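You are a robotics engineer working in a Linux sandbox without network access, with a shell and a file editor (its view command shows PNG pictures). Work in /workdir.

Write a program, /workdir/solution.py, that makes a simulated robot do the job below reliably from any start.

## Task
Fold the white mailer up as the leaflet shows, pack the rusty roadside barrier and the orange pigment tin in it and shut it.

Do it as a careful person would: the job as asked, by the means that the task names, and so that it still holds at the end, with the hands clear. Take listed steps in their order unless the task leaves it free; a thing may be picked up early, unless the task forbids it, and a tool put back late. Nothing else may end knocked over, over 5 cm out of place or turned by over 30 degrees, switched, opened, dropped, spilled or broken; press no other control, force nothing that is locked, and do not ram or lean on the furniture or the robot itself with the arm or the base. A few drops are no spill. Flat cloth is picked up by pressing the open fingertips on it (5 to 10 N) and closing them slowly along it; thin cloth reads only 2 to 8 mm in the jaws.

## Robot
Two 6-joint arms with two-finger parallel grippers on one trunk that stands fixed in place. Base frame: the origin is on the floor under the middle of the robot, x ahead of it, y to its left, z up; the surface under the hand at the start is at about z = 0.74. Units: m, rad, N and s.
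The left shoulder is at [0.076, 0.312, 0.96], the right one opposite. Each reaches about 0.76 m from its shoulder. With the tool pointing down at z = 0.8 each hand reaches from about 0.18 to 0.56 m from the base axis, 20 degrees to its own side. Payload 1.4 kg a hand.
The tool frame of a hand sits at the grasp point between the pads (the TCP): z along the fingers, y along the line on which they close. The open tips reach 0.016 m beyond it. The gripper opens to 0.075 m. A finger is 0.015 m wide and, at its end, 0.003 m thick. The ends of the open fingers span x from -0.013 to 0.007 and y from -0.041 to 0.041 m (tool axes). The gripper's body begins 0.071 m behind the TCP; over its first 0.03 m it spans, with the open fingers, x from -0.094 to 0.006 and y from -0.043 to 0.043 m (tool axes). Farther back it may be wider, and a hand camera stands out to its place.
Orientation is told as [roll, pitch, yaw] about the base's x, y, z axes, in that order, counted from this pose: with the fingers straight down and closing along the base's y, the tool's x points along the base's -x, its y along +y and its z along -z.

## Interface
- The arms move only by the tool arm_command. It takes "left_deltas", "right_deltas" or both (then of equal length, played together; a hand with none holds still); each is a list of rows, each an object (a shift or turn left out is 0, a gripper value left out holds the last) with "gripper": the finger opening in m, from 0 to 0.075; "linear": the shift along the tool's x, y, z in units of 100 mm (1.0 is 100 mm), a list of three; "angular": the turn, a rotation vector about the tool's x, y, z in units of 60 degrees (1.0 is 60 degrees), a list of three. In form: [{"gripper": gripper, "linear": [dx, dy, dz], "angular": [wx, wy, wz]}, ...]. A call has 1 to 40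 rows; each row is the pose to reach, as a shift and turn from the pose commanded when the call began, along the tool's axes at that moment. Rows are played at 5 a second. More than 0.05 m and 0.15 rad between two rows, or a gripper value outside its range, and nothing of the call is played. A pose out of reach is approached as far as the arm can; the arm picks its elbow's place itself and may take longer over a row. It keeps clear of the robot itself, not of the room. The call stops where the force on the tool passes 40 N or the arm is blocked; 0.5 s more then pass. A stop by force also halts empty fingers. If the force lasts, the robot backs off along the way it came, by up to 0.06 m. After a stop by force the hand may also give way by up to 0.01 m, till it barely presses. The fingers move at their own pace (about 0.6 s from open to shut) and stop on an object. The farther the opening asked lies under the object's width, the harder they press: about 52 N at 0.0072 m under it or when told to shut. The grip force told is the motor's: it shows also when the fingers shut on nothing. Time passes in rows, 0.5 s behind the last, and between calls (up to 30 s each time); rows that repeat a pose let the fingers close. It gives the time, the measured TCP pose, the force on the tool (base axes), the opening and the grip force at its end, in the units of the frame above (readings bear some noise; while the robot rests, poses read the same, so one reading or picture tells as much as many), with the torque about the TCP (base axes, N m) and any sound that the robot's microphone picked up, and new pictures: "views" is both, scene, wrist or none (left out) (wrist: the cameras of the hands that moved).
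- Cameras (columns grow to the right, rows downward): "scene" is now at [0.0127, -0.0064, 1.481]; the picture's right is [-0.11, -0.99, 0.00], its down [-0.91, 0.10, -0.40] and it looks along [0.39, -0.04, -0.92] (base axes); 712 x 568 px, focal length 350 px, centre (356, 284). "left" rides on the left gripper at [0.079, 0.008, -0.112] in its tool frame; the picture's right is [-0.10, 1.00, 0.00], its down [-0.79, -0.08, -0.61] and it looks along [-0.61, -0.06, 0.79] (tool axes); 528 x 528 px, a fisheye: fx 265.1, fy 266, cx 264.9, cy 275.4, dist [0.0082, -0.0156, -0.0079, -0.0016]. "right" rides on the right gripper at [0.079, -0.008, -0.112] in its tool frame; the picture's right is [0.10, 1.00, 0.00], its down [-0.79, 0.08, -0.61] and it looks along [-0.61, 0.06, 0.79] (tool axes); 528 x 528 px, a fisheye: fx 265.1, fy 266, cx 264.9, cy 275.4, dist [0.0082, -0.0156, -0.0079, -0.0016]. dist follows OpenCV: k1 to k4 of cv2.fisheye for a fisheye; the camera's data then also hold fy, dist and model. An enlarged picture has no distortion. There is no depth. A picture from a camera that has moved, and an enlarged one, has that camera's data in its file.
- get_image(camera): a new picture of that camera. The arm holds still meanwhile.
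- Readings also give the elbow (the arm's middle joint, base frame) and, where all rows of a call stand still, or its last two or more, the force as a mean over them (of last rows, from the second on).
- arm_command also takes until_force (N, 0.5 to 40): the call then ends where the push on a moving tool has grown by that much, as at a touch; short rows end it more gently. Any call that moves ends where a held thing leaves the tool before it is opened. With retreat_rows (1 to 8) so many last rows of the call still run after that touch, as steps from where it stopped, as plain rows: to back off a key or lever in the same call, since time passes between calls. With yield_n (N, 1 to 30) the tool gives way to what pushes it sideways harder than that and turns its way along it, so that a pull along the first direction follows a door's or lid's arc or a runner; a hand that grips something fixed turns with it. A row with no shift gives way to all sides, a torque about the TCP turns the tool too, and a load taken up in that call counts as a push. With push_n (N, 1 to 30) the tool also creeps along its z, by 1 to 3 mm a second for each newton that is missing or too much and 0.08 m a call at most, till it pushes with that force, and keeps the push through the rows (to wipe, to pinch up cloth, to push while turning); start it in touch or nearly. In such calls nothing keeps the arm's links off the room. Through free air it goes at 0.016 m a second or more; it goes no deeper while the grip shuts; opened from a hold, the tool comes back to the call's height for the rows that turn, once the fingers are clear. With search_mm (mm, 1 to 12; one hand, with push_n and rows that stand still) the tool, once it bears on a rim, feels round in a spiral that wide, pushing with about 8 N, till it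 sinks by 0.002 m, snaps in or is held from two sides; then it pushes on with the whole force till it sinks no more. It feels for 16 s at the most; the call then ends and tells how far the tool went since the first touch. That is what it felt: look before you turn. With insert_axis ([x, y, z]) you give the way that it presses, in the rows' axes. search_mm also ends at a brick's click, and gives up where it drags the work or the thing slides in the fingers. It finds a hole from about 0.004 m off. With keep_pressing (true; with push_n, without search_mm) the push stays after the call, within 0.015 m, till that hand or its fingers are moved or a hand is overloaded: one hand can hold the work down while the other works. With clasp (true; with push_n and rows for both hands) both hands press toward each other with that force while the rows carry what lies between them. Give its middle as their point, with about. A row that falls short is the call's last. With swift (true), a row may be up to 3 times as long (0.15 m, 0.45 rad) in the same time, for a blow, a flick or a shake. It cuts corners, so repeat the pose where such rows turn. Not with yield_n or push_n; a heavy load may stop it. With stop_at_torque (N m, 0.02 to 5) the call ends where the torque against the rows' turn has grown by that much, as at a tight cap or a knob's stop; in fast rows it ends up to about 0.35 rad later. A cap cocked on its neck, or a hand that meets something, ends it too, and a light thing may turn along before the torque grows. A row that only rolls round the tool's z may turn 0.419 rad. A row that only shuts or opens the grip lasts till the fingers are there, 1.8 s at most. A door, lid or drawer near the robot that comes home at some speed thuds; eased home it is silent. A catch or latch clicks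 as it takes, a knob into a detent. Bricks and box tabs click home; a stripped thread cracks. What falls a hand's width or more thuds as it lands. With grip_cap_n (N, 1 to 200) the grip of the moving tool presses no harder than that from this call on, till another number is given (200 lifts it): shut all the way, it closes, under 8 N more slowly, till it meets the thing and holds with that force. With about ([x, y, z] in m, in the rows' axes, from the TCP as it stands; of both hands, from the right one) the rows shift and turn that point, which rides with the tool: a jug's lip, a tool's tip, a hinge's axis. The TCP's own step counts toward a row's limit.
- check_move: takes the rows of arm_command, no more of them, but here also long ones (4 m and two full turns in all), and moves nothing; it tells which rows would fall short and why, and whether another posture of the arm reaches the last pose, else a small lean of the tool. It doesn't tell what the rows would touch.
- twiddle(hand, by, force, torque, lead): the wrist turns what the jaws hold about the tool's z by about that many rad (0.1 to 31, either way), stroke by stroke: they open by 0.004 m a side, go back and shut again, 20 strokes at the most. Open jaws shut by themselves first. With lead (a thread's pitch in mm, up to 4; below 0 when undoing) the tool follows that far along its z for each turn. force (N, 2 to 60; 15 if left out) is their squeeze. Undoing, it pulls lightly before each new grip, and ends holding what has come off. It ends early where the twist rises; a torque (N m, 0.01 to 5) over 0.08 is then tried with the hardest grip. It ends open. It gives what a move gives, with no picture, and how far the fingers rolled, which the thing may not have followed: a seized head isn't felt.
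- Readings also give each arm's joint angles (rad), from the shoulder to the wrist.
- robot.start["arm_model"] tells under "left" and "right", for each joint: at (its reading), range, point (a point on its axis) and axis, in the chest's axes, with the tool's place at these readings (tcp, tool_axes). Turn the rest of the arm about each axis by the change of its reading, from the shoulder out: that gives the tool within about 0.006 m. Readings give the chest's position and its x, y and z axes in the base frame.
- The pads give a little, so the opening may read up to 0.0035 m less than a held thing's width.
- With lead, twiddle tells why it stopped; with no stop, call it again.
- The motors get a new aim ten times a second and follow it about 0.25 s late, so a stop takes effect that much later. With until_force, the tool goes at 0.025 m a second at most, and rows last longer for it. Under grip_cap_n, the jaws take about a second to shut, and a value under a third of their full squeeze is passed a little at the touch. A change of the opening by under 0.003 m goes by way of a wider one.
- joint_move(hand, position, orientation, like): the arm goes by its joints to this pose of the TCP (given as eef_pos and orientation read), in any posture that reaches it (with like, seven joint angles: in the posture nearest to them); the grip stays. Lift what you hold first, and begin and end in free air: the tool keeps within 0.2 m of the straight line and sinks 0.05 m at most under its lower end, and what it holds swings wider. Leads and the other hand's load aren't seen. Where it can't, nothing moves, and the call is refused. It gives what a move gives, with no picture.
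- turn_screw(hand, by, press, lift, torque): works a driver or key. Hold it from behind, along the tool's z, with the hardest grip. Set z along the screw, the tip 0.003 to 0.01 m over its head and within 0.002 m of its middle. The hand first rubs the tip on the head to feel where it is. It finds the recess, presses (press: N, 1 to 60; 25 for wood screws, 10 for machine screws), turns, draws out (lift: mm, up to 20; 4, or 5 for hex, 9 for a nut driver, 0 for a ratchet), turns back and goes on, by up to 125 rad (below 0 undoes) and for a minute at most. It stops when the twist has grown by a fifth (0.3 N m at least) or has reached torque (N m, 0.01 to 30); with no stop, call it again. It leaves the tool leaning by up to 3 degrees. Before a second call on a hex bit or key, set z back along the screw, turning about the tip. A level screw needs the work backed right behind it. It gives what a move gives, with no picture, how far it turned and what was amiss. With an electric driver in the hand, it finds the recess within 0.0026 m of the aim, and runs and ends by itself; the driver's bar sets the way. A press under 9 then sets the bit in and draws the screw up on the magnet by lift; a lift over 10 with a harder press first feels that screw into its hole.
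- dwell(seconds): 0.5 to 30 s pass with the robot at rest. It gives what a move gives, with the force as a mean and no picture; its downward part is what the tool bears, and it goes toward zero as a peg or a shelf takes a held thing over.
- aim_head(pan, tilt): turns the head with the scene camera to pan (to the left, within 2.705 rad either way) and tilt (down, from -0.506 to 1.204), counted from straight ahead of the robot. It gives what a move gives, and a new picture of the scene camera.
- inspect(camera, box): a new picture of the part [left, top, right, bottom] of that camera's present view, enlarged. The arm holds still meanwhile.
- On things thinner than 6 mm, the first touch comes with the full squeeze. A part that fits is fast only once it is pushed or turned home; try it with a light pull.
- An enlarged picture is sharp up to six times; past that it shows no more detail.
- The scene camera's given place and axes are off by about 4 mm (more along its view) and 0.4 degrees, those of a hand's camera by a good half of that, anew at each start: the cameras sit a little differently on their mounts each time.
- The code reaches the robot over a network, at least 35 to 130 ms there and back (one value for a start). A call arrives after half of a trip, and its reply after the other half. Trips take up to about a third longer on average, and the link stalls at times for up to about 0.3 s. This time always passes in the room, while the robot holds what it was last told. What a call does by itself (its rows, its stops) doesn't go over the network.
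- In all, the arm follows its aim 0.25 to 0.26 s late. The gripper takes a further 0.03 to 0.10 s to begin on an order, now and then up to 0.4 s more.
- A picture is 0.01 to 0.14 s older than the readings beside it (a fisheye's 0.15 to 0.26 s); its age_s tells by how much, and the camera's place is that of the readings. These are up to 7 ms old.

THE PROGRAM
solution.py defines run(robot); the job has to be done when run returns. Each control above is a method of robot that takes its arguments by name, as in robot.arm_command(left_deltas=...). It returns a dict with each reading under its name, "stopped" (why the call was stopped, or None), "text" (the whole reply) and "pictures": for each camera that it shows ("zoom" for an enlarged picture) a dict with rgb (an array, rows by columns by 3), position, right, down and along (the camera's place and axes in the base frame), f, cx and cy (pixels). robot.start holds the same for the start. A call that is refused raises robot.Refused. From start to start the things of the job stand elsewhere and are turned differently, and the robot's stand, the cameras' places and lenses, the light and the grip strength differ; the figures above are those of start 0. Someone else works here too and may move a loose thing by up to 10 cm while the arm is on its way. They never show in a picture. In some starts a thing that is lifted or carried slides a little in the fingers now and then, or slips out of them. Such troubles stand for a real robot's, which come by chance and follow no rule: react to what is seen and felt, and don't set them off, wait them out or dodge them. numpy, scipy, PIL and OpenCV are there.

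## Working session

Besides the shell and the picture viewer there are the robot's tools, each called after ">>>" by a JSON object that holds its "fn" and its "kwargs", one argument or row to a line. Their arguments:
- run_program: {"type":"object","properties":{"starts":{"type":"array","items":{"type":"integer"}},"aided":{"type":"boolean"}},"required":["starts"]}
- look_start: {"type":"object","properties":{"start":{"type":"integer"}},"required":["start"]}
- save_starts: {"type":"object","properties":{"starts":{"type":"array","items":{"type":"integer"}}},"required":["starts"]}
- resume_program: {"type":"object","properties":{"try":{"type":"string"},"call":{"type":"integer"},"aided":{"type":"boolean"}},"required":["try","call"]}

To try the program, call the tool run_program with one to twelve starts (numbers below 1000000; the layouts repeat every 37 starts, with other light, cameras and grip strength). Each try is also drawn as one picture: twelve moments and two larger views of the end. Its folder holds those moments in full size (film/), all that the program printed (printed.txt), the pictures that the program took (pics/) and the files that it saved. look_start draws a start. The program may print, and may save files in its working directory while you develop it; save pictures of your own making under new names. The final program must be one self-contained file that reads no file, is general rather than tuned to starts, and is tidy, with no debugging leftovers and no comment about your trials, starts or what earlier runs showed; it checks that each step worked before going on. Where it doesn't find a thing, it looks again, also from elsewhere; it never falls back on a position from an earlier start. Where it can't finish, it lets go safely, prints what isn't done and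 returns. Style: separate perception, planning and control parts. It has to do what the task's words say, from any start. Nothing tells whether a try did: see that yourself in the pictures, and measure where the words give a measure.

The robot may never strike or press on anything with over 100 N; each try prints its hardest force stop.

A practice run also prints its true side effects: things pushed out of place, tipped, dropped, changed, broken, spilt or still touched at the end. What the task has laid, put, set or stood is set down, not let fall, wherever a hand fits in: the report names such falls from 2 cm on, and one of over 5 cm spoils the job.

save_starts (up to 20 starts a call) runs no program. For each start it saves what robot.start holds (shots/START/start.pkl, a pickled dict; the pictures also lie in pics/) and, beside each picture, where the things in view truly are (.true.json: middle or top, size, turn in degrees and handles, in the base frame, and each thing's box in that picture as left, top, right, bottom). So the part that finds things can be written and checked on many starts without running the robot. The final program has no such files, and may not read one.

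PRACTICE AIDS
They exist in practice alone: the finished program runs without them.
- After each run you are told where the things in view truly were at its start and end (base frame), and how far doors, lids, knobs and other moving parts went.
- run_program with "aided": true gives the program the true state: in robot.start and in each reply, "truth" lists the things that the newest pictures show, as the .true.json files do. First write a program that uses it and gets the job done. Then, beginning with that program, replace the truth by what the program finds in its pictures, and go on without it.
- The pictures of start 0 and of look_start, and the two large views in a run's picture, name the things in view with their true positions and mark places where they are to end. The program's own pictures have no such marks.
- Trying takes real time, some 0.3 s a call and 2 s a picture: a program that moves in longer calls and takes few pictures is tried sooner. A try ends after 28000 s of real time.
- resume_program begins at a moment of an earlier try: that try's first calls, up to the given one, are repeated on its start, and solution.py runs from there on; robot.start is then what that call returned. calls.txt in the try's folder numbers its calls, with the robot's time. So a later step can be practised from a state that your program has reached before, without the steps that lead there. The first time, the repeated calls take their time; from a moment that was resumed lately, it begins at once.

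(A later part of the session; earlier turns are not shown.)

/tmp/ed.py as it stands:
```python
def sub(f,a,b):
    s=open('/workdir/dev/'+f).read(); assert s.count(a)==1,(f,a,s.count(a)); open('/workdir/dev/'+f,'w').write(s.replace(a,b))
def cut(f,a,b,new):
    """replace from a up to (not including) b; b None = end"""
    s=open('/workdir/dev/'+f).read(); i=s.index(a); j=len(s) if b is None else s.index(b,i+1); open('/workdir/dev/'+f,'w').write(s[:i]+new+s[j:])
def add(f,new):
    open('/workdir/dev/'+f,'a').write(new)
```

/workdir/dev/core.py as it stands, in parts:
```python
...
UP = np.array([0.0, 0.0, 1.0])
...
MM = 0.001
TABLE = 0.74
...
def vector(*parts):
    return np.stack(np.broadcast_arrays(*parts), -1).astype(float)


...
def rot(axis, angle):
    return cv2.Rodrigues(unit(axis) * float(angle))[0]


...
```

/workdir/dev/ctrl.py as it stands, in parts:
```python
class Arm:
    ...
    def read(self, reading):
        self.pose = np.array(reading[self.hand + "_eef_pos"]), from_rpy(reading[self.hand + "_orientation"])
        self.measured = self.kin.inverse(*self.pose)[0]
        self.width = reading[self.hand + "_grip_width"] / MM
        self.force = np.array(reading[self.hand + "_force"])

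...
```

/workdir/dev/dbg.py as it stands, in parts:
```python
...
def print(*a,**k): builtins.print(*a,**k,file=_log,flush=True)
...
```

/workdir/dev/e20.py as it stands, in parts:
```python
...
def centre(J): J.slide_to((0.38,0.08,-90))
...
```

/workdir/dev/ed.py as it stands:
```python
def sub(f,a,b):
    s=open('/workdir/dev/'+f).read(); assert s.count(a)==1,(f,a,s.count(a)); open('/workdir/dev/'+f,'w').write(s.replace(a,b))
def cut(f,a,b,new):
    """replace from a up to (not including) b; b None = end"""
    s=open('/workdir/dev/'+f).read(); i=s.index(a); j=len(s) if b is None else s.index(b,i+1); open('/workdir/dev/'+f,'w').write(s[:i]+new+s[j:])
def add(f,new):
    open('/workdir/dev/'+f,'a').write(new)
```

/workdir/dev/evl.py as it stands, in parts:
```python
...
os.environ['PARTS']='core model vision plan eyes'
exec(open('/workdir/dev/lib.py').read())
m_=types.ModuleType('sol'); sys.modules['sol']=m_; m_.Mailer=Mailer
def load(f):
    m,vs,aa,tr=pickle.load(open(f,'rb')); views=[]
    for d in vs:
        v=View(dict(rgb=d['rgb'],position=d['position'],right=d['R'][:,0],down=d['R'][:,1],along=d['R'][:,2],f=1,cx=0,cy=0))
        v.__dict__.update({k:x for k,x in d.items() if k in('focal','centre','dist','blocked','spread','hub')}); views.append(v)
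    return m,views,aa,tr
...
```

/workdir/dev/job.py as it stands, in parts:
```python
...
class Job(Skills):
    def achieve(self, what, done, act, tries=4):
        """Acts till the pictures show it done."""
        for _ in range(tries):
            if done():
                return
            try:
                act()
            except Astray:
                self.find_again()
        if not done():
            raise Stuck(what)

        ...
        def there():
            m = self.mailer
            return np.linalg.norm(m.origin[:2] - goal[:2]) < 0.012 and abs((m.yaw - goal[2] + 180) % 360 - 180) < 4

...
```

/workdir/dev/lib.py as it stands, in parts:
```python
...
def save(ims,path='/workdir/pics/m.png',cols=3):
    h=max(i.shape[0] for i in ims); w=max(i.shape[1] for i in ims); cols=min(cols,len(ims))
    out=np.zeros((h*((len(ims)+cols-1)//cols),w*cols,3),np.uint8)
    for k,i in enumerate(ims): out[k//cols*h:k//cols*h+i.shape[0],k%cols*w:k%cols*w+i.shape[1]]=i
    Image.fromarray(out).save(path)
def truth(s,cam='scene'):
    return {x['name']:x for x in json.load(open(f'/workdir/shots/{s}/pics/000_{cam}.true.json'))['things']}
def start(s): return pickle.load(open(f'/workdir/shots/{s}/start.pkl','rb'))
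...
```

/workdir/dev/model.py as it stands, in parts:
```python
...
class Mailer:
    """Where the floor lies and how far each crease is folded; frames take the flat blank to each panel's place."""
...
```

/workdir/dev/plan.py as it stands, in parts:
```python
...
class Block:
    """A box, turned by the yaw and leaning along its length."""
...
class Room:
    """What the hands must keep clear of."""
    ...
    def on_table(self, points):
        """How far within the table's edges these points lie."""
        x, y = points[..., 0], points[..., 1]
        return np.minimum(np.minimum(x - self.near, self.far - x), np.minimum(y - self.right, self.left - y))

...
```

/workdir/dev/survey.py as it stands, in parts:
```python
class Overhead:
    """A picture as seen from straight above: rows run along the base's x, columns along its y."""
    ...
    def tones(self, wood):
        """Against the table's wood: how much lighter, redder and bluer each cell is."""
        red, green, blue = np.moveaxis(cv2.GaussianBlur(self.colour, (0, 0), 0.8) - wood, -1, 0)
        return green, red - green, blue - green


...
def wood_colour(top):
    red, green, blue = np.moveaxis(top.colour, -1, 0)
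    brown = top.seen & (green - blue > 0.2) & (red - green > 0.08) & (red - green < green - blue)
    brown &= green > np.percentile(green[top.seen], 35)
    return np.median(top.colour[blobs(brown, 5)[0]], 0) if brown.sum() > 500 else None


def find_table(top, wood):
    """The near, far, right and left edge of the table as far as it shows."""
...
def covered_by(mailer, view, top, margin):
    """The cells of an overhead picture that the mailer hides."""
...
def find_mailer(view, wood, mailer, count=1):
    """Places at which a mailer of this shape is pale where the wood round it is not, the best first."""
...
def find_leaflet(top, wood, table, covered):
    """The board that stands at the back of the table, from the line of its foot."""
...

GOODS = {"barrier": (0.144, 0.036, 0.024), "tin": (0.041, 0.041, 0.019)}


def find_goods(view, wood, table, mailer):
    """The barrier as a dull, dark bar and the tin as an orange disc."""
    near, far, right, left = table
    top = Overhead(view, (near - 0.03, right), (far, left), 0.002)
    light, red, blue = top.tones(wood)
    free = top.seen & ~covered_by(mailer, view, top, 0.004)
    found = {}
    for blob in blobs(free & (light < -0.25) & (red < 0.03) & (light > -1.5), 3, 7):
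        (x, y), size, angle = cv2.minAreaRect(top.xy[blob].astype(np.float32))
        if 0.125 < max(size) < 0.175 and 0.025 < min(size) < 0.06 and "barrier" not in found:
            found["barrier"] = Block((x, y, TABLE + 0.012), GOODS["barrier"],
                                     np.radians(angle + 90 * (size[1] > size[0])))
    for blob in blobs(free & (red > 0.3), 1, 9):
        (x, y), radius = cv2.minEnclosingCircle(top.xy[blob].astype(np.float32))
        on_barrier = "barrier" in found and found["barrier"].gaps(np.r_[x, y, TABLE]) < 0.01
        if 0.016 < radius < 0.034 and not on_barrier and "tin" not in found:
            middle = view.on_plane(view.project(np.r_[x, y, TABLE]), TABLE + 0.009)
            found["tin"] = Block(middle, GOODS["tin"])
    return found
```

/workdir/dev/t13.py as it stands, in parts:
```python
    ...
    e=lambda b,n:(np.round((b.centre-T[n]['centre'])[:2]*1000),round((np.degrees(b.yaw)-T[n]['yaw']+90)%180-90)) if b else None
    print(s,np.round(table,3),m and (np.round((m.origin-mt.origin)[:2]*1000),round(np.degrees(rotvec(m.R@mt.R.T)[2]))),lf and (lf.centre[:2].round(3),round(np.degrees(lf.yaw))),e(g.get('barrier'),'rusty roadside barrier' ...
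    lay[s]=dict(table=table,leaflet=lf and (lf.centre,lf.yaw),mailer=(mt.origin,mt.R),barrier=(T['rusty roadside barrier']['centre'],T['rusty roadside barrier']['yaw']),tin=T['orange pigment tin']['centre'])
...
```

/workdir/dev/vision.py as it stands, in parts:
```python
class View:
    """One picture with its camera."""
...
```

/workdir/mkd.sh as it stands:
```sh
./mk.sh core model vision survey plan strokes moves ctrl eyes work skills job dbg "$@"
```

View /workdir/pics/m.png

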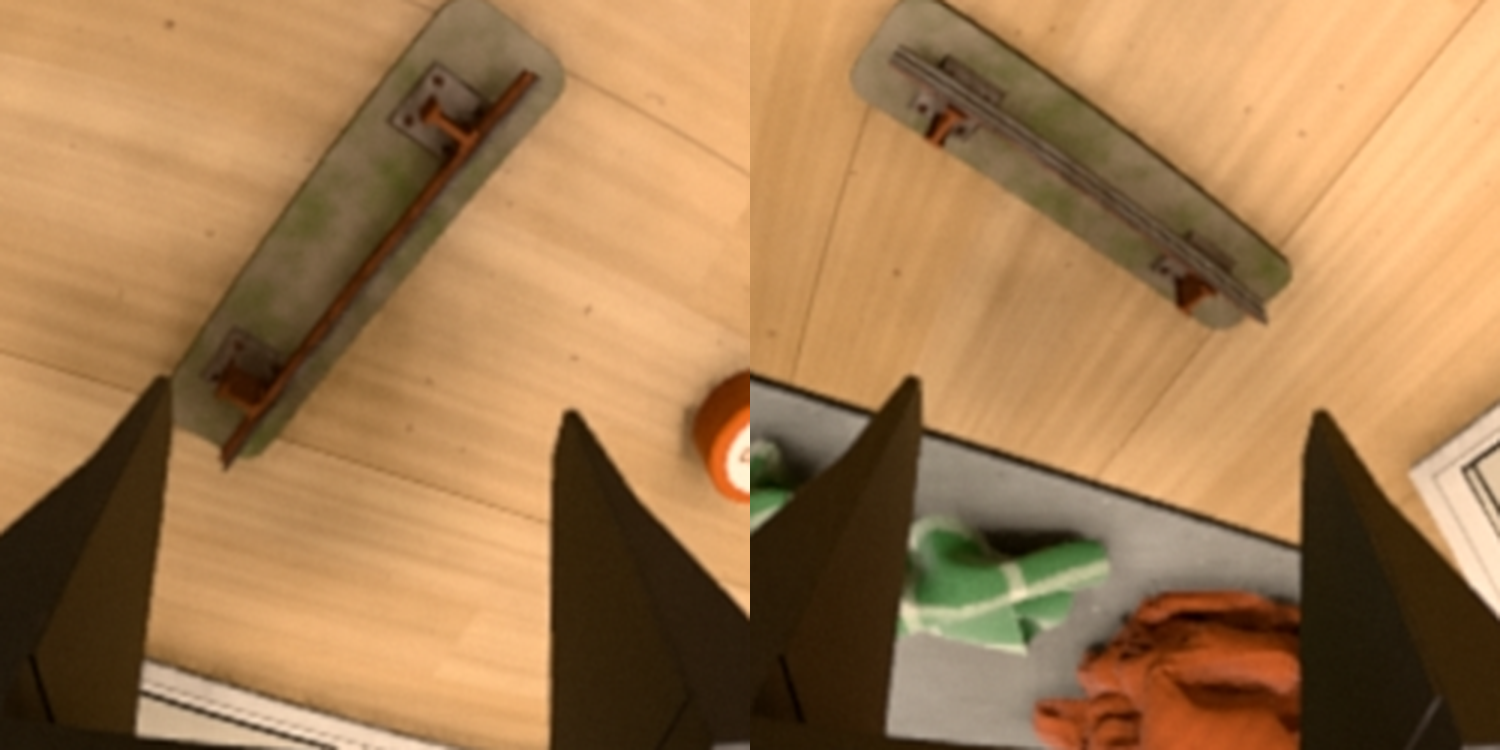

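```bash
cd /workdir && cat > /tmp/g.py <<'EOF'
import os; os.environ['PARTS']='core model vision survey plan'
exec(open('/workdir/dev/lib.py').read())
ims=[]
for s in range(20):
    st=start(s); v=View(st['pictures']['scene']); T=truth(s)
    top=Overhead(v,(0.1,-0.6),(0.95,0.75),0.005); wood=wood_colour(top); tb=find_table(top,wood)
    m=find_mailer(v,wood,Mailer([0.4,0.15,TABLE],np.eye(3)))[0]
    lf=find_leaflet(top,wood,tb,covered_by(m,v,top,0.02))
    o=Overhead(v,(0.12,-0.56),(0.72,0.66),0.0033)
    im=np.clip(np.exp(o.colour)-6,0,255).astype(np.uint8)[::-1,::-1].copy()
    cv2.putText(im,str(s),(3,15),0,0.55,(255,255,0),2); ims.append(im)
    b,t=T.get('rusty roadside barrier'),T.get('orange pigment tin')
    f=lambda x:x and (np.round(x['centre'][:2],2).tolist(),round(x['yaw']))
    print(s,np.round(tb,2),'blank',np.round(m.origin[:2],2),round(m.yaw),'bar',f(b),'tin',f(t),'leaf',lf and np.round(lf.centre[:2]+[-0.12,0.215],2))
save(ims,cols=4)
EOF
python3 /tmp/g.py
```

```text
0 [ 0.31  0.9  -0.44  0.46] blank [0.45 0.14] -52 bar ([0.48, -0.18], 99) tin ([0.58, -0.17], 85) leaf [ 0.7  -0.01]
1 [ 0.19  0.54 -0.33  0.56] blank [0.37 0.29] -112 bar ([0.35, -0.2], 20) tin ([0.37, -0.1], 45) leaf None
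2 [ 0.27  0.86 -0.48  0.42] blank [0.44 0.18] -40 bar ([0.4, -0.36], 166) tin ([0.4, -0.22], 87) leaf [ 0.62 -0.01]
3 [ 0.27  0.72 -0.49  0.41] blank [0.44 0.15] -108 bar ([0.42, -0.32], 75) tin ([0.33, -0.14], -110) leaf None
4 [ 0.27  0.75 -0.33  0.58] blank [0.46 0.23] -68 bar ([0.35, -0.04], 0) tin ([0.47, -0.14], 5) leaf [0.65 0.09]
5 [ 0.21  0.68 -0.33  0.58] blank [0.35 0.27] -104 bar ([0.49, -0.22], -104) tin ([0.34, -0.03], 66) leaf None
6 [ 0.21  0.67 -0.37  0.52] blank [0.45 0.2 ] 12 bar ([0.28, -0.1], -91) tin ([0.31, -0.21], 5) leaf None
7 [ 0.2   0.73 -0.28  0.57] blank [0.3  0.38] -88 bar ([0.32, -0.1], -80) tin ([0.3, 0.04], -137) leaf [0.52 0.16]
8 [ 0.31  0.78 -0.38  0.52] blank [0.5  0.22] -68 bar ([0.54, -0.25], -146) tin ([0.52, -0.14], 31) leaf [0.7  0.04]
9 [ 0.31  0.91 -0.38  0.53] blank [0.45 0.2 ] -72 bar ([0.44, -0.15], -73) tin ([0.53, -0.1], 3) leaf [0.67 0.07]
10 [ 0.26  0.74 -0.34  0.56] blank [0.42 0.25] -100 bar ([0.52, -0.16], 15) tin ([0.4, -0.07], -124) leaf [0.66 0.09]
11 [ 0.27  0.73 -0.38  0.52] blank [0.38 0.15] -76 bar ([0.49, -0.2], 19) tin ([0.36, -0.22], 87) leaf None
12 [ 0.2   0.59 -0.49  0.41] blank [ 0.38 -0.  ] 52 bar ([0.39, -0.35], -31) tin ([0.4, -0.23], -40) leaf None
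13 [ 0.21  0.76 -0.43  0.47] blank [0.44 0.18] -100 bar ([0.37, -0.17], -16) tin ([0.48, -0.29], -155) leaf [ 0.57 -0.01]
14 [ 0.2   0.73 -0.39  0.51] blank [0.34 0.16] 152 bar ([0.24, -0.26], 66) tin ([0.42, -0.07], 154) leaf [0.56 0.03]
15 [ 0.3   0.89 -0.49  0.41] blank [0.45 0.08] -44 bar ([0.43, -0.24], 38) tin ([0.44, -0.34], -34) leaf [ 0.66 -0.05]
16 [ 0.16  0.74 -0.33  0.57] blank [0.31 0.29] -60 bar ([0.24, -0.01], 108) tin ([0.48, 0.03], 150) leaf [0.54 0.14]
17 [ 0.31  0.75 -0.39  0.51] blank [0.46 0.18] -72 bar ([0.5, -0.15], -21) tin ([0.36, -0.29], -114) leaf [0.66 0.07]
18 [ 0.25  0.71 -0.28  0.61] blank [0.39 0.31] -104 bar ([0.47, 0.02], 121) tin ([0.31, -0.07], 126) leaf [0.63 0.14]
19 [ 0.21  0.77 -0.28  0.62] blank [0.4  0.36] -80 bar ([0.41, -0.11], 3) tin ([0.53, 0.04], 7) leaf [0.6  0.18]
```

View /workdir/pics/m.png

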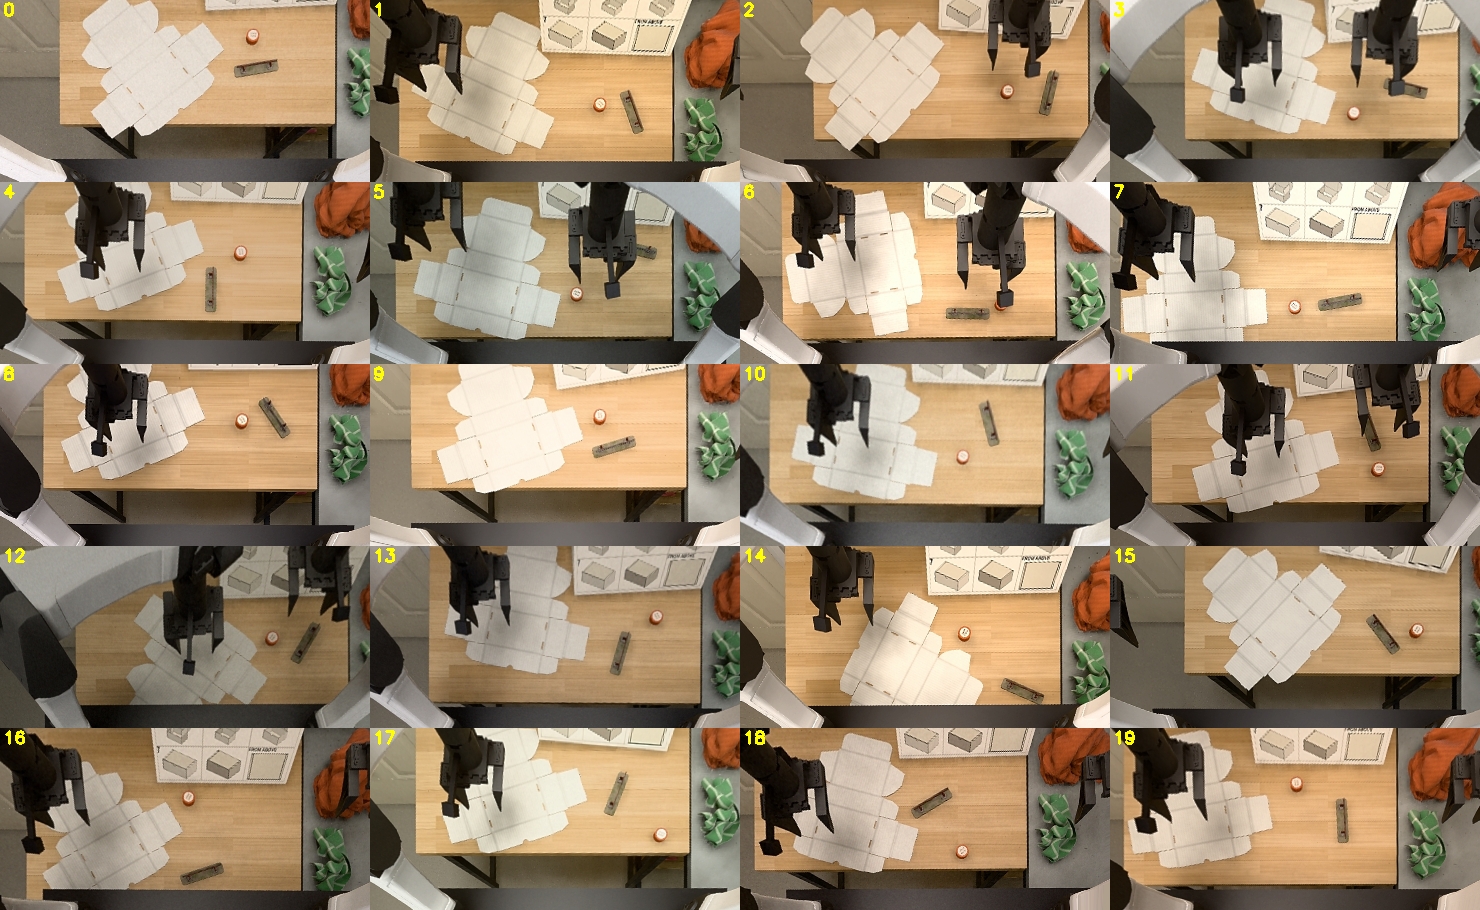

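```bash
cd /workdir && cat > /tmp/p.py <<'EOF'
from ed import *
cut('survey.py','GOODS = {',None,'''GOODS = {"barrier": (0.144, 0.036, 0.024), "tin": (0.041, 0.041, 0.019)}


def good_at(name, x, y, yaw, ground=TABLE):
    return Block((x, y, ground + GOODS[name][2] / 2), GOODS[name], yaw)


def shape_of(name, yaw, cell):
    """For the cells round one of the goods, how many millimetres they lie outside its rounded outline."""
    half = np.array(GOODS[name][:2]) / 2
    span = np.arange(-int((half[0] + 0.014) / cell), int((half[0] + 0.014) / cell) + 1) * cell
    radius = half[0] if name == "tin" else 0.008
    beyond = np.abs(vector(span[:, None], span) @ rot(UP, yaw)[:2, :2]) - half + radius
    return (np.linalg.norm(np.maximum(beyond, 0), axis=-1) + np.minimum(beyond.max(-1), 0) - radius) / MM


def mean_within(values, outside, low, high):
    """For each cell, the mean of the values in a band along an outline that is laid round it."""
    band = np.clip(np.minimum(outside - low, high - outside) / 2 + 0.5, 0, 1).astype(np.float32)
    return cv2.filter2D(values.astype(np.float32), -1, band / band.sum(), borderType=cv2.BORDER_CONSTANT)


def find_good(name, view, low, high, cell, ground=TABLE, allowed=None, yaws=None, colour=None):
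    """The barrier as a dark bar or the tin as an orange ring, on a plain ground between these corners; None if not there.

    allowed tells for places whether the thing's middle may lie there.
    """
    top = Overhead(view, low, high, cell, ground + (GOODS[name][2] if name == "tin" else 0.002))
    places = top.seen & (True if allowed is None else allowed(top.xy))
    if places.sum() < 30:
        return None
    light, red, blue = top.tones(np.median(top.colour[places], 0) if colour is None else colour)
    tinted = np.clip(np.hypot(red, blue) / 0.2 - 0.4, 0, 1)
    best = 0.3, None
    for yaw in [0.0] if name == "tin" else np.radians(np.arange(0, 180, 4)) if yaws is None else yaws:
        outside = shape_of(name, yaw, cell)
        if name == "tin":
            orange = np.where(top.seen, np.clip((red - 0.1) / 0.3, 0, 1), 0.2)
            score = (mean_within(orange, outside, -6, -1) - 0.4 * mean_within(orange, outside, -30, -8)
                     - 0.4 * mean_within(orange, outside, 1, 6) - mean_within(orange, outside, 9, 14))
        else:
            dark = np.where(top.seen, np.clip(-light / 0.4, 0, 1), 0.4)
            score = (mean_within(dark * (red < 0.4), outside, -30, 0) - 0.5 * mean_within(dark, outside, 0, 4)
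                     - 0.5 * mean_within(np.maximum(dark, tinted * (blue > -0.2) * (light < 0.1)), outside, 4, 12))
        score = np.where(places, score, 0)
        best = max(best, (score.max(), good_at(name, *top.xy.reshape(-1, 2)[score.argmax()], yaw, ground)), key=lambda pair: pair[0])
    find_good.score = best[0]
    return best[1]
''')
EOF
PYTHONPATH=dev python3 /tmp/p.py; cat > /tmp/g.py <<'EOF'
import os,time; os.environ['PARTS']='core model vision survey plan'
exec(open('/workdir/dev/lib.py').read())
names={'barrier':'rusty roadside barrier','tin':'orange pigment tin'}
def rep(n,b,t):
    if b is None: return f'{n} NONE'
    return f"{n} {find_good.score:.2f} {np.round((b.centre[:2]-t['centre'][:2])*1000).astype(int)} {(np.degrees(b.yaw)-t['yaw']+90)%180-90 if n=='barrier' else 0:.0f}"
for s in range(20):
    st=start(s); v=View(st['pictures']['scene']); T=truth(s)
    v.blocked=cv2.blur(v.rgb.max(2),(5,5))<0.28*np.percentile(v.rgb.max(2),90)
    top=Overhead(v,(0.1,-0.6),(0.95,0.75),0.005); wood=wood_colour(top); near,far,right,left=find_table(top,wood)
    room=Room(); room.near,room.far,room.right,room.left=near,near+0.4,right,left
    out=[]; t0=time.time()
    for n in names:
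        b=find_good(n,v,(near-0.08,right-0.08),(near+0.45,left+0.08),0.0025,allowed=lambda xy:room.on_table(xy)>0,colour=wood)
        out.append(rep(n,b,T[names[n]]))
        if b is not None:
            b=find_good(n,v,b.centre[:2]-0.1,b.centre[:2]+0.1,0.001,yaws=b.yaw+np.radians(np.arange(-5,6)),allowed=lambda xy:room.on_table(xy)>0); out.append(rep(n,b,T[names[n]]))
    print(s,' | '.join(out),f'{time.time()-t0:.1f}s')
T=truth(2)
for f in sorted(glob.glob('/workdir/runs/050_start2/peek*.pkl')):
    v=View.__new__(View); v.__dict__.update(pickle.load(open(f,'rb'))); out=[]
    for n in names:
        c=np.array(T[names[n]]['centre'][:2]); b=find_good(n,v,c-0.11,c+0.11,0.001,yaws=np.radians(T[names[n]]['yaw']+np.arange(-10,11)),allowed=lambda xy:np.linalg.norm(xy-c,axis=-1)<0.06); out.append(rep(n,b,T[names[n]]))
    print(f[-8:],' | '.join(out))
EOF
python3 /tmp/g.py
```

```text
0 barrier 0.60 [ 9 -4] 1 | barrier 0.61 [ 7 -4] 1 | tin 0.39 [ 0 -3] 0 | tin 0.43 [-1 -2] 0 3.1s
1 barrier 0.73 [-3 -1] 0 | barrier 0.75 [-3  0] -1 | tin 0.41 [-7  3] 0 | tin 0.46 [-8  2] 0 2.4s
2 barrier 0.60 [13 -1] 2 | barrier 0.68 [10  0] 1 | tin 0.41 [2 4] 0 | tin 0.45 [3 4] 0 1.5s
3 barrier 0.58 [181 422] -75 | barrier 0.71 [152 423] -75 | tin 0.33 [1 3] 0 | tin 0.36 [0 2] 0 2.1s
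4 barrier 0.67 [6 5] 0 | barrier 0.71 [6 6] -1 | tin 0.42 [2 6] 0 | tin 0.45 [1 6] 0 2.2s
5 barrier 0.47 [-29 200] -68 | barrier 0.57 [  0 202] -72 | tin 0.38 [-1  4] 0 | tin 0.42 [-1  5] 0 1.1s
6 barrier 0.53 [213  24] -89 | barrier 0.64 [184  24] -88 | tin NONE 1.7s
7 barrier 0.72 [1 5] 0 | barrier 0.76 [2 6] 0 | tin 0.36 [-4  5] 0 | tin 0.43 [-3  6] 0 1.5s
8 barrier 0.62 [2 1] -2 | barrier 0.68 [1 1] 0 | tin 0.44 [-5  3] 0 | tin 0.46 [-5  3] 0 1.4s
9 barrier 0.70 [7 5] 1 | barrier 0.70 [7 5] 0 | tin 0.38 [0 5] 0 | tin 0.43 [0 6] 0 2.1s
10 barrier 0.65 [ 4 -3] 1 | barrier 0.70 [ 2 -4] -1 | tin 0.30 [-2  0] 0 | tin 0.37 [-3 -1] 0 1.4s
11 barrier 0.54 [ 45 293] -23 | barrier 0.62 [ 17 295] -20 | tin 0.42 [2 4] 0 | tin 0.46 [3 4] 0 1.4s
12 barrier 0.55 [6 0] -1 | barrier 0.75 [ 6 -1] 1 | tin 0.40 [0 1] 0 | tin 0.44 [-1  2] 0 2.0s
13 barrier 0.72 [-6  4] 0 | barrier 0.73 [-6  5] 0 | tin 0.41 [-13   8] 0 | tin 0.44 [-14   9] 0 2.8s
14 barrier 0.40 [ 8 -6] 2 | barrier 0.55 [ 5 -8] 1 | tin 0.42 [-4 -6] 0 | tin 0.46 [-2 -5] 0 1.5s
15 barrier 0.64 [-7 -6] -2 | barrier 0.66 [-6 -5] 0 | tin 0.41 [-15   2] 0 | tin 0.45 [-14   0] 0 1.5s
16 barrier 0.57 [-5  5] 0 | barrier 0.76 [-6  5] 0 | tin 0.41 [-14   5] 0 | tin 0.44 [-13   4] 0 1.5s
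17 barrier 0.69 [ 0 -4] 1 | barrier 0.71 [ 1 -4] 0 | tin 0.41 [-4 -1] 0 | tin 0.44 [-4 -1] 0 1.5s
18 barrier 0.65 [-1  4] -1 | barrier 0.66 [-1  3] -0 | tin 0.42 [-7  4] 0 | tin 0.47 [-5  3] 0 1.5s
19 barrier 0.74 [-3  3] 1 | barrier 0.75 [-2  4] 0 | tin 0.42 [-10   3] 0 | tin 0.45 [-10   3] 0 3.8s
k442.pkl barrier 0.58 [-3 -9] 1 | tin 0.53 [ -7 -13] 0
k444.pkl barrier 0.67 [ -1 -10] -1 | tin 0.41 [ -5 -11] 0
k446.pkl barrier 0.63 [-6 -2] -1 | tin 0.75 [-4 -6] 0
k448.pkl barrier 0.42 [-5 -4] -3 | tin 0.57 [-4 -5] 0
```

```bash
cd /workdir && cat > /tmp/g2.py <<'EOF'
import os,time; os.environ['PARTS']='core model vision survey plan'
exec(open('/workdir/dev/lib.py').read())
T=truth(2); ims=[]
for n,k in (('tin','orange pigment tin'),('barrier','rusty roadside barrier')):
  for f in sorted(glob.glob('/workdir/runs/050_start2/peek*.pkl')):
    v=View.__new__(View); v.__dict__.update(pickle.load(open(f,'rb')))
    c=np.array(T[k]['centre'][:2]); b=find_good(n,v,c-0.11,c+0.11,0.001,yaws=np.radians(T[k]['yaw']+np.arange(-10,11)),allowed=lambda xy:np.linalg.norm(xy-c,axis=-1)<0.06)
    h=0.04 if n=='tin' else 0.09; cell=h/180
    o=Overhead(v,b.centre[:2]-h,b.centre[:2]+h,cell,TABLE+(0.019 if n=='tin' else 0.002)); im=np.clip(np.exp(o.colour)-6,0,255).astype(np.uint8)[:360,:360].copy()
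    s=shape_of(n,b.yaw,cell); pad=(s.shape[0]-360)//2
    s=s[pad:pad+360,pad:pad+360] if pad>=0 else np.pad(s,(-pad,360-s.shape[0]+pad),constant_values=99)
    im[np.abs(s)<cell*600]=(0,0,255); ims.append(im)
save(ims,cols=4)
EOF
python3 /tmp/g2.py
```

```text
(no output)
```

View /workdir/pics/m.png

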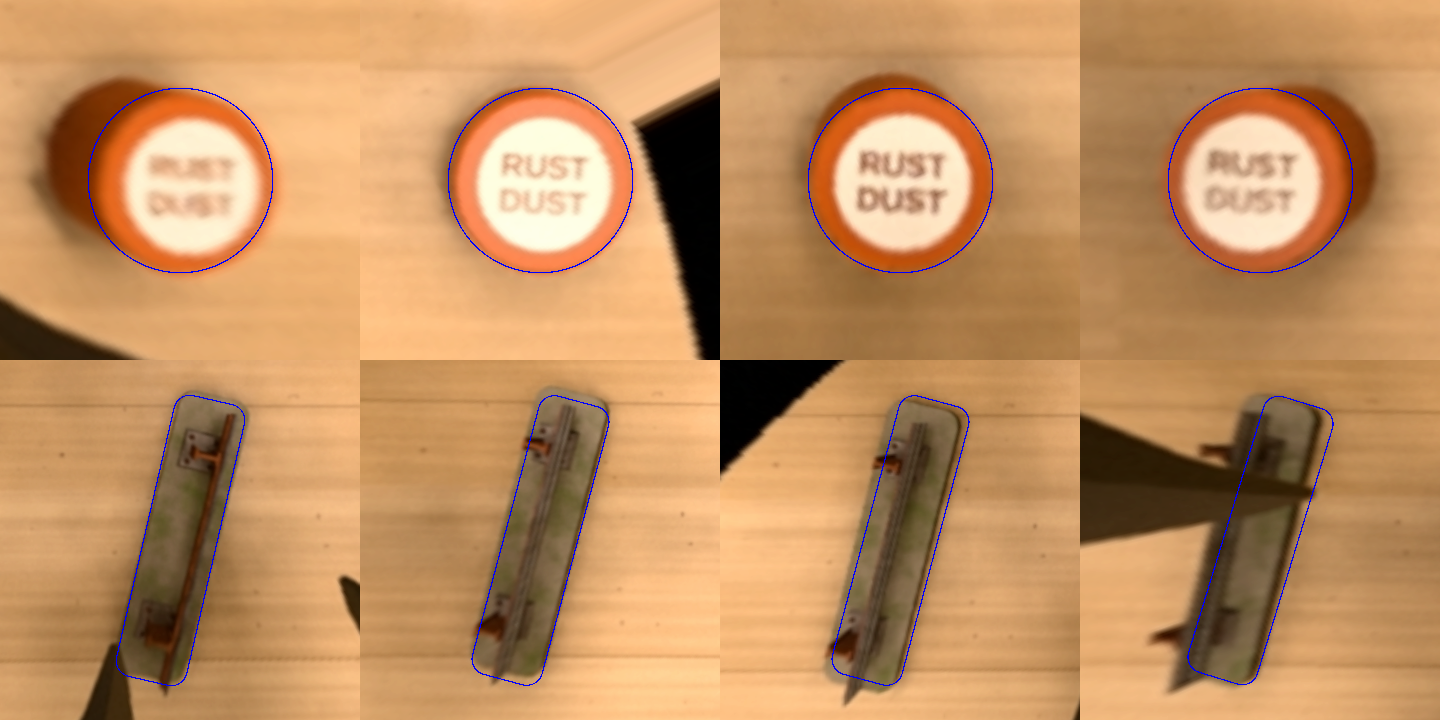

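```bash
cd /workdir && cat > /tmp/p.py <<'EOF'
from ed import *
sub('survey.py','''score = (mean_within(orange, outside, -6, -1) - 0.4 * mean_within(orange, outside, -30, -8)
                     - 0.4 * mean_within(orange, outside, 1, 6) - mean_within(orange, outside, 9, 14))''','''score = (mean_within(orange, outside, -4.5, -0.5) - 0.4 * mean_within(orange, outside, -9, -5)
                     - 0.15 * mean_within(orange, outside, 1, 5) - 0.6 * mean_within(orange, outside, 10, 14))''')
sub('survey.py','np.clip((red - 0.1) / 0.3, 0, 1)','np.clip((red - 0.08) / 0.2, 0, 1)')
sub('survey.py','np.clip(-light / 0.4, 0, 1), 0.4)','np.clip((-light - 0.25) / 0.3, 0, 1), 0.4)')
EOF
PYTHONPATH=dev python3 /tmp/p.py; python3 /tmp/g.py | cut -c1-130; python3 /tmp/g2.py
```

```text
0 barrier 0.48 [ 9 -4] 1 | barrier 0.47 [ 8 -4] 1 | tin 0.41 [ 8 -3] 0 | tin 0.57 [ 8 -4] 0 1.7s
1 barrier 0.60 [-3 -1] 0 | barrier 0.61 [-3  0] -1 | tin 0.49 [-2  1] 0 | tin 0.68 [-2  1] 0 1.7s
2 barrier 0.70 [8 1] 2 | barrier 0.58 [8 0] 0 | tin 0.45 [9 1] 0 | tin 0.60 [9 0] 0 2.8s
3 barrier 0.60 [104 162] -79 | barrier 0.73 [133 159] -78 | tin 0.36 [4 0] 0 | tin 0.41 [3 1] 0 1.4s
4 barrier 0.60 [211 240] -4 | barrier 0.67 [183 242] -1 | tin 0.47 [7 4] 0 | tin 0.63 [8 5] 0 1.4s
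5 barrier 0.54 [-29 200] -72 | barrier 0.63 [  0 202] -73 | tin 0.46 [4 4] 0 | tin 0.57 [4 4] 0 1.4s
6 barrier 0.80 [1 7] -1 | barrier 0.73 [2 7] 0 | tin NONE 1.4s
7 barrier 0.66 [1 5] 0 | barrier 0.64 [2 5] 0 | tin 0.45 [1 5] 0 | tin 0.68 [2 6] 0 1.5s
8 barrier 0.71 [0 1] 2 | barrier 0.70 [1 1] 0 | tin 0.48 [3 1] 0 | tin 0.68 [2 2] 0 1.5s
9 barrier 0.47 [7 5] 1 | barrier 0.52 [7 5] 0 | tin 0.38 [5 5] 0 | tin 0.50 [7 5] 0 2.6s
10 barrier 0.53 [ 89 404] -19 | barrier 0.72 [ 60 407] -19 | tin 0.33 [ 1 -3] 0 | tin 0.41 [ 1 -2] 0 1.7s
11 barrier 0.55 [150  30] -11 | barrier 0.59 [120  26] -11 | tin 0.61 [ 9 -1] 0 | tin 0.70 [ 9 -1] 0 3.0s
12 barrier 0.79 [6 0] -1 | barrier 0.73 [ 6 -1] 1 | tin 0.42 [ 5 -1] 0 | tin 0.52 [4 0] 0 3.1s
13 barrier 0.51 [-6  4] 0 | barrier 0.56 [-5  4] 0 | tin 0.46 [-8  6] 0 | tin 0.55 [-8  6] 0 2.8s
14 barrier 0.66 [  3 -11] 2 | barrier 0.61 [ 4 -8] 1 | tin 0.63 [ 4 -6] 0 | tin 0.80 [ 4 -6] 0 1.5s
15 barrier 0.61 [-7 -6] -2 | barrier 0.62 [-6 -5] -1 | tin 0.48 [-7 -6] 0 | tin 0.61 [-7 -5] 0 1.6s
16 barrier 0.84 [-8  5] 0 | barrier 0.77 [-7  5] 0 | tin 0.54 [-6  5] 0 | tin 0.72 [-5  4] 0 2.5s
17 barrier 0.64 [102 383] 17 | barrier 0.72 [ 73 383] 18 | tin 0.39 [-1 -3] 0 | tin 0.49 [ 1 -4] 0 2.4s
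18 barrier 0.63 [-1  1] -1 | barrier 0.67 [-2  3] 1 | tin 0.60 [-2  2] 0 | tin 0.79 [-1  3] 0 2.4s
19 barrier 0.54 [140 475] -3 | barrier 0.60 [139 475] -3 | tin 0.47 [-3  3] 0 | tin 0.60 [-3  4] 0 3.2s
k442.pkl barrier 0.48 [  0 -10] 0 | tin 0.75 [ -6 -11] 0
k444.pkl barrier 0.47 [ -1 -10] -1 | tin 0.80 [ -5 -11] 0
k446.pkl barrier 0.56 [-5 -3] -1 | tin 0.91 [-4 -6] 0
k448.pkl barrier 0.30 [ 1 -8] -3 | tin 0.84 [-3 -7] 0
```

View /workdir/pics/m.png

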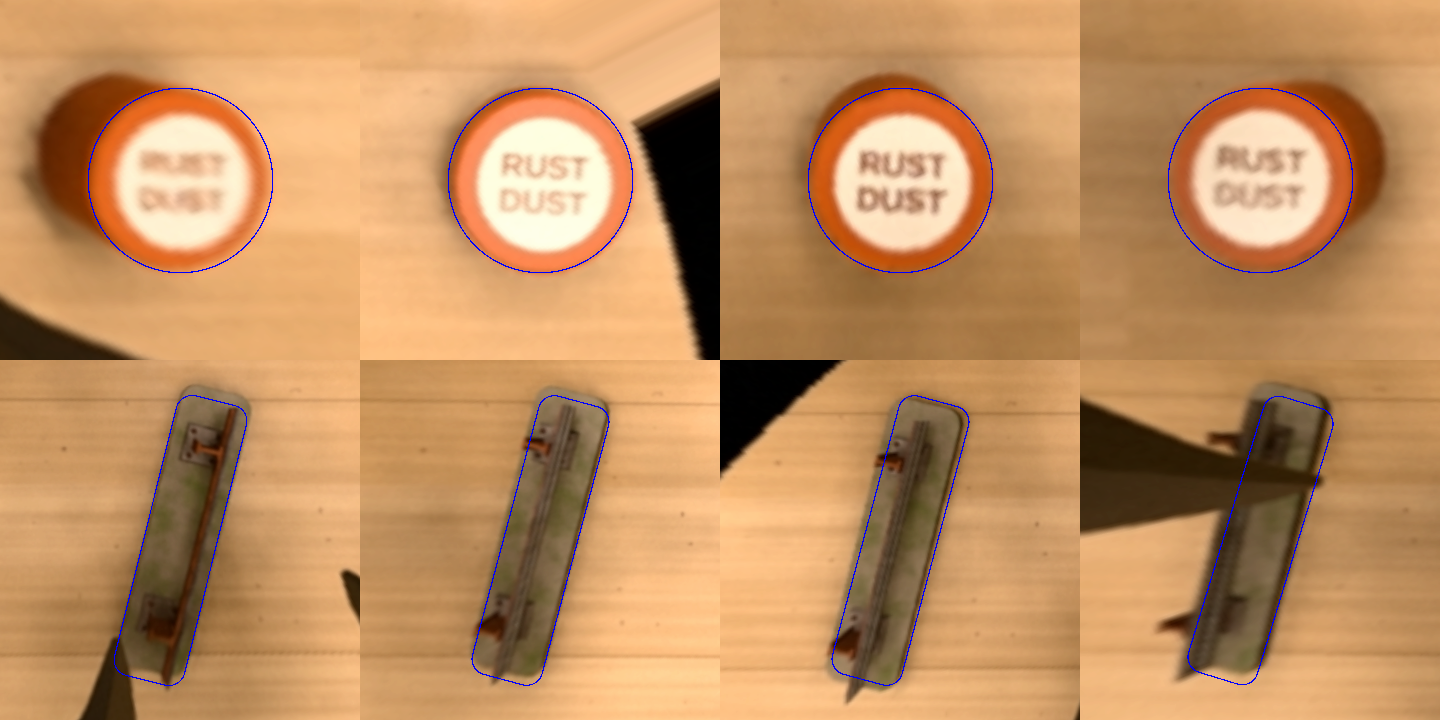

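```bash
cd /workdir && cat > /tmp/p.py <<'EOF'
from ed import *
cut('survey.py','    tinted = np.clip','    best = 0.3','''    tinted = np.clip(np.hypot(red, blue) / 0.1 - 0.6, 0, 1)
    orange = np.where(top.seen, np.clip((red - 0.08) / 0.2, 0, 1), 0.2)
    dark = np.where(top.seen, np.clip(-light / 0.3, 0, 1) * np.clip(np.maximum(tinted, (-light - 0.45) / 0.25), 0, 1), 0.4)
''')
cut('survey.py','        if name == "tin":\n            orange','        score = np.where(places','''        if name == "tin":
            score = (mean_within(orange, outside, -4.5, -0.5) - 0.4 * mean_within(orange, outside, -9, -5)
                     - 0.15 * mean_within(orange, outside, 1, 5) - 0.6 * mean_within(orange, outside, 10, 14))
        else:
            score = mean_within(dark, outside, -30, 0) - mean_within(dark, outside, 0, 4) / 2 - mean_within(dark, outside, 4, 12)
''')
EOF
PYTHONPATH=dev python3 /tmp/p.py; python3 /tmp/g.py | cut -c1-70; python3 /tmp/g2.py;  python3 -c "
from PIL import Image
Image.open('/workdir/pics/m.png').crop((0,360,1440,720)).save('/workdir/pics/m.png')"
```

```text
0 barrier 0.72 [ 9 -4] 1 | barrier 0.66 [ 9 -6] 1 | tin 0.41 [ 8 -3] 0
1 barrier 0.66 [-3 -1] 0 | barrier 0.68 [-4  0] 0 | tin 0.49 [-2  1] 0
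2 barrier 0.58 [8 1] -2 | barrier 0.64 [9 1] 0 | tin 0.45 [9 1] 0 | ti
3 barrier 0.56 [ 86 422] -75 | barrier 0.67 [115 423] -73 | tin 0.36 [
4 barrier 0.58 [156 242] 0 | barrier 0.70 [184 242] -1 | tin 0.47 [7 4
5 barrier 0.51 [-31 200] -72 | barrier 0.60 [ -1 202] -74 | tin 0.46 [
6 barrier 0.69 [1 7] -1 | barrier 0.67 [1 8] 1 | tin NONE 1.4s
7 barrier 0.72 [4 5] 0 | barrier 0.72 [2 6] 0 | tin 0.45 [1 5] 0 | tin
8 barrier 0.72 [2 1] 2 | barrier 0.78 [2 2] 0 | tin 0.48 [3 1] 0 | tin
9 barrier 0.59 [9 5] 1 | barrier 0.57 [7 5] 0 | tin 0.38 [5 5] 0 | tin
10 barrier 0.60 [ 7 -3] 1 | barrier 0.64 [ 6 -4] 0 | tin 0.33 [ 1 -3] 
11 barrier 0.57 [-12 295] -23 | barrier 0.60 [ 16 294] -19 | tin 0.61 
12 barrier 0.62 [3 0] 3 | barrier 0.59 [ 6 -1] 1 | tin 0.42 [ 5 -1] 0 
13 barrier 0.61 [-4  4] 0 | barrier 0.65 [-5  4] 0 | tin 0.46 [-8  6] 
14 barrier 0.61 [ 3 -8] 2 | barrier 0.68 [ 3 -8] 1 | tin 0.63 [ 4 -6] 
15 barrier 0.71 [-4 -6] -2 | barrier 0.77 [-5 -5] -1 | tin 0.48 [-7 -6
16 barrier 0.70 [-5  2] 0 | barrier 0.62 [-6  3] 0 | tin 0.54 [-6  5] 
17 barrier 0.57 [105 381] 17 | barrier 0.62 [ 76 384] 18 | tin 0.39 [-
18 barrier 0.70 [-1  1] -1 | barrier 0.71 [-2  3] 1 | tin 0.60 [-2  2]
19 barrier 0.57 [0 3] 1 | barrier 0.57 [-1  3] 0 | tin 0.47 [-3  3] 0 
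k442.pkl barrier 0.52 [-3 -9] -1 | tin 0.75 [ -6 -11] 0
k444.pkl barrier 0.58 [-5 -9] 0 | tin 0.80 [ -5 -11] 0
k446.pkl barrier 0.62 [-5 -4] -1 | tin 0.91 [-4 -6] 0
k448.pkl barrier 0.35 [-4 -7] -2 | tin 0.84 [-3 -7] 0
```

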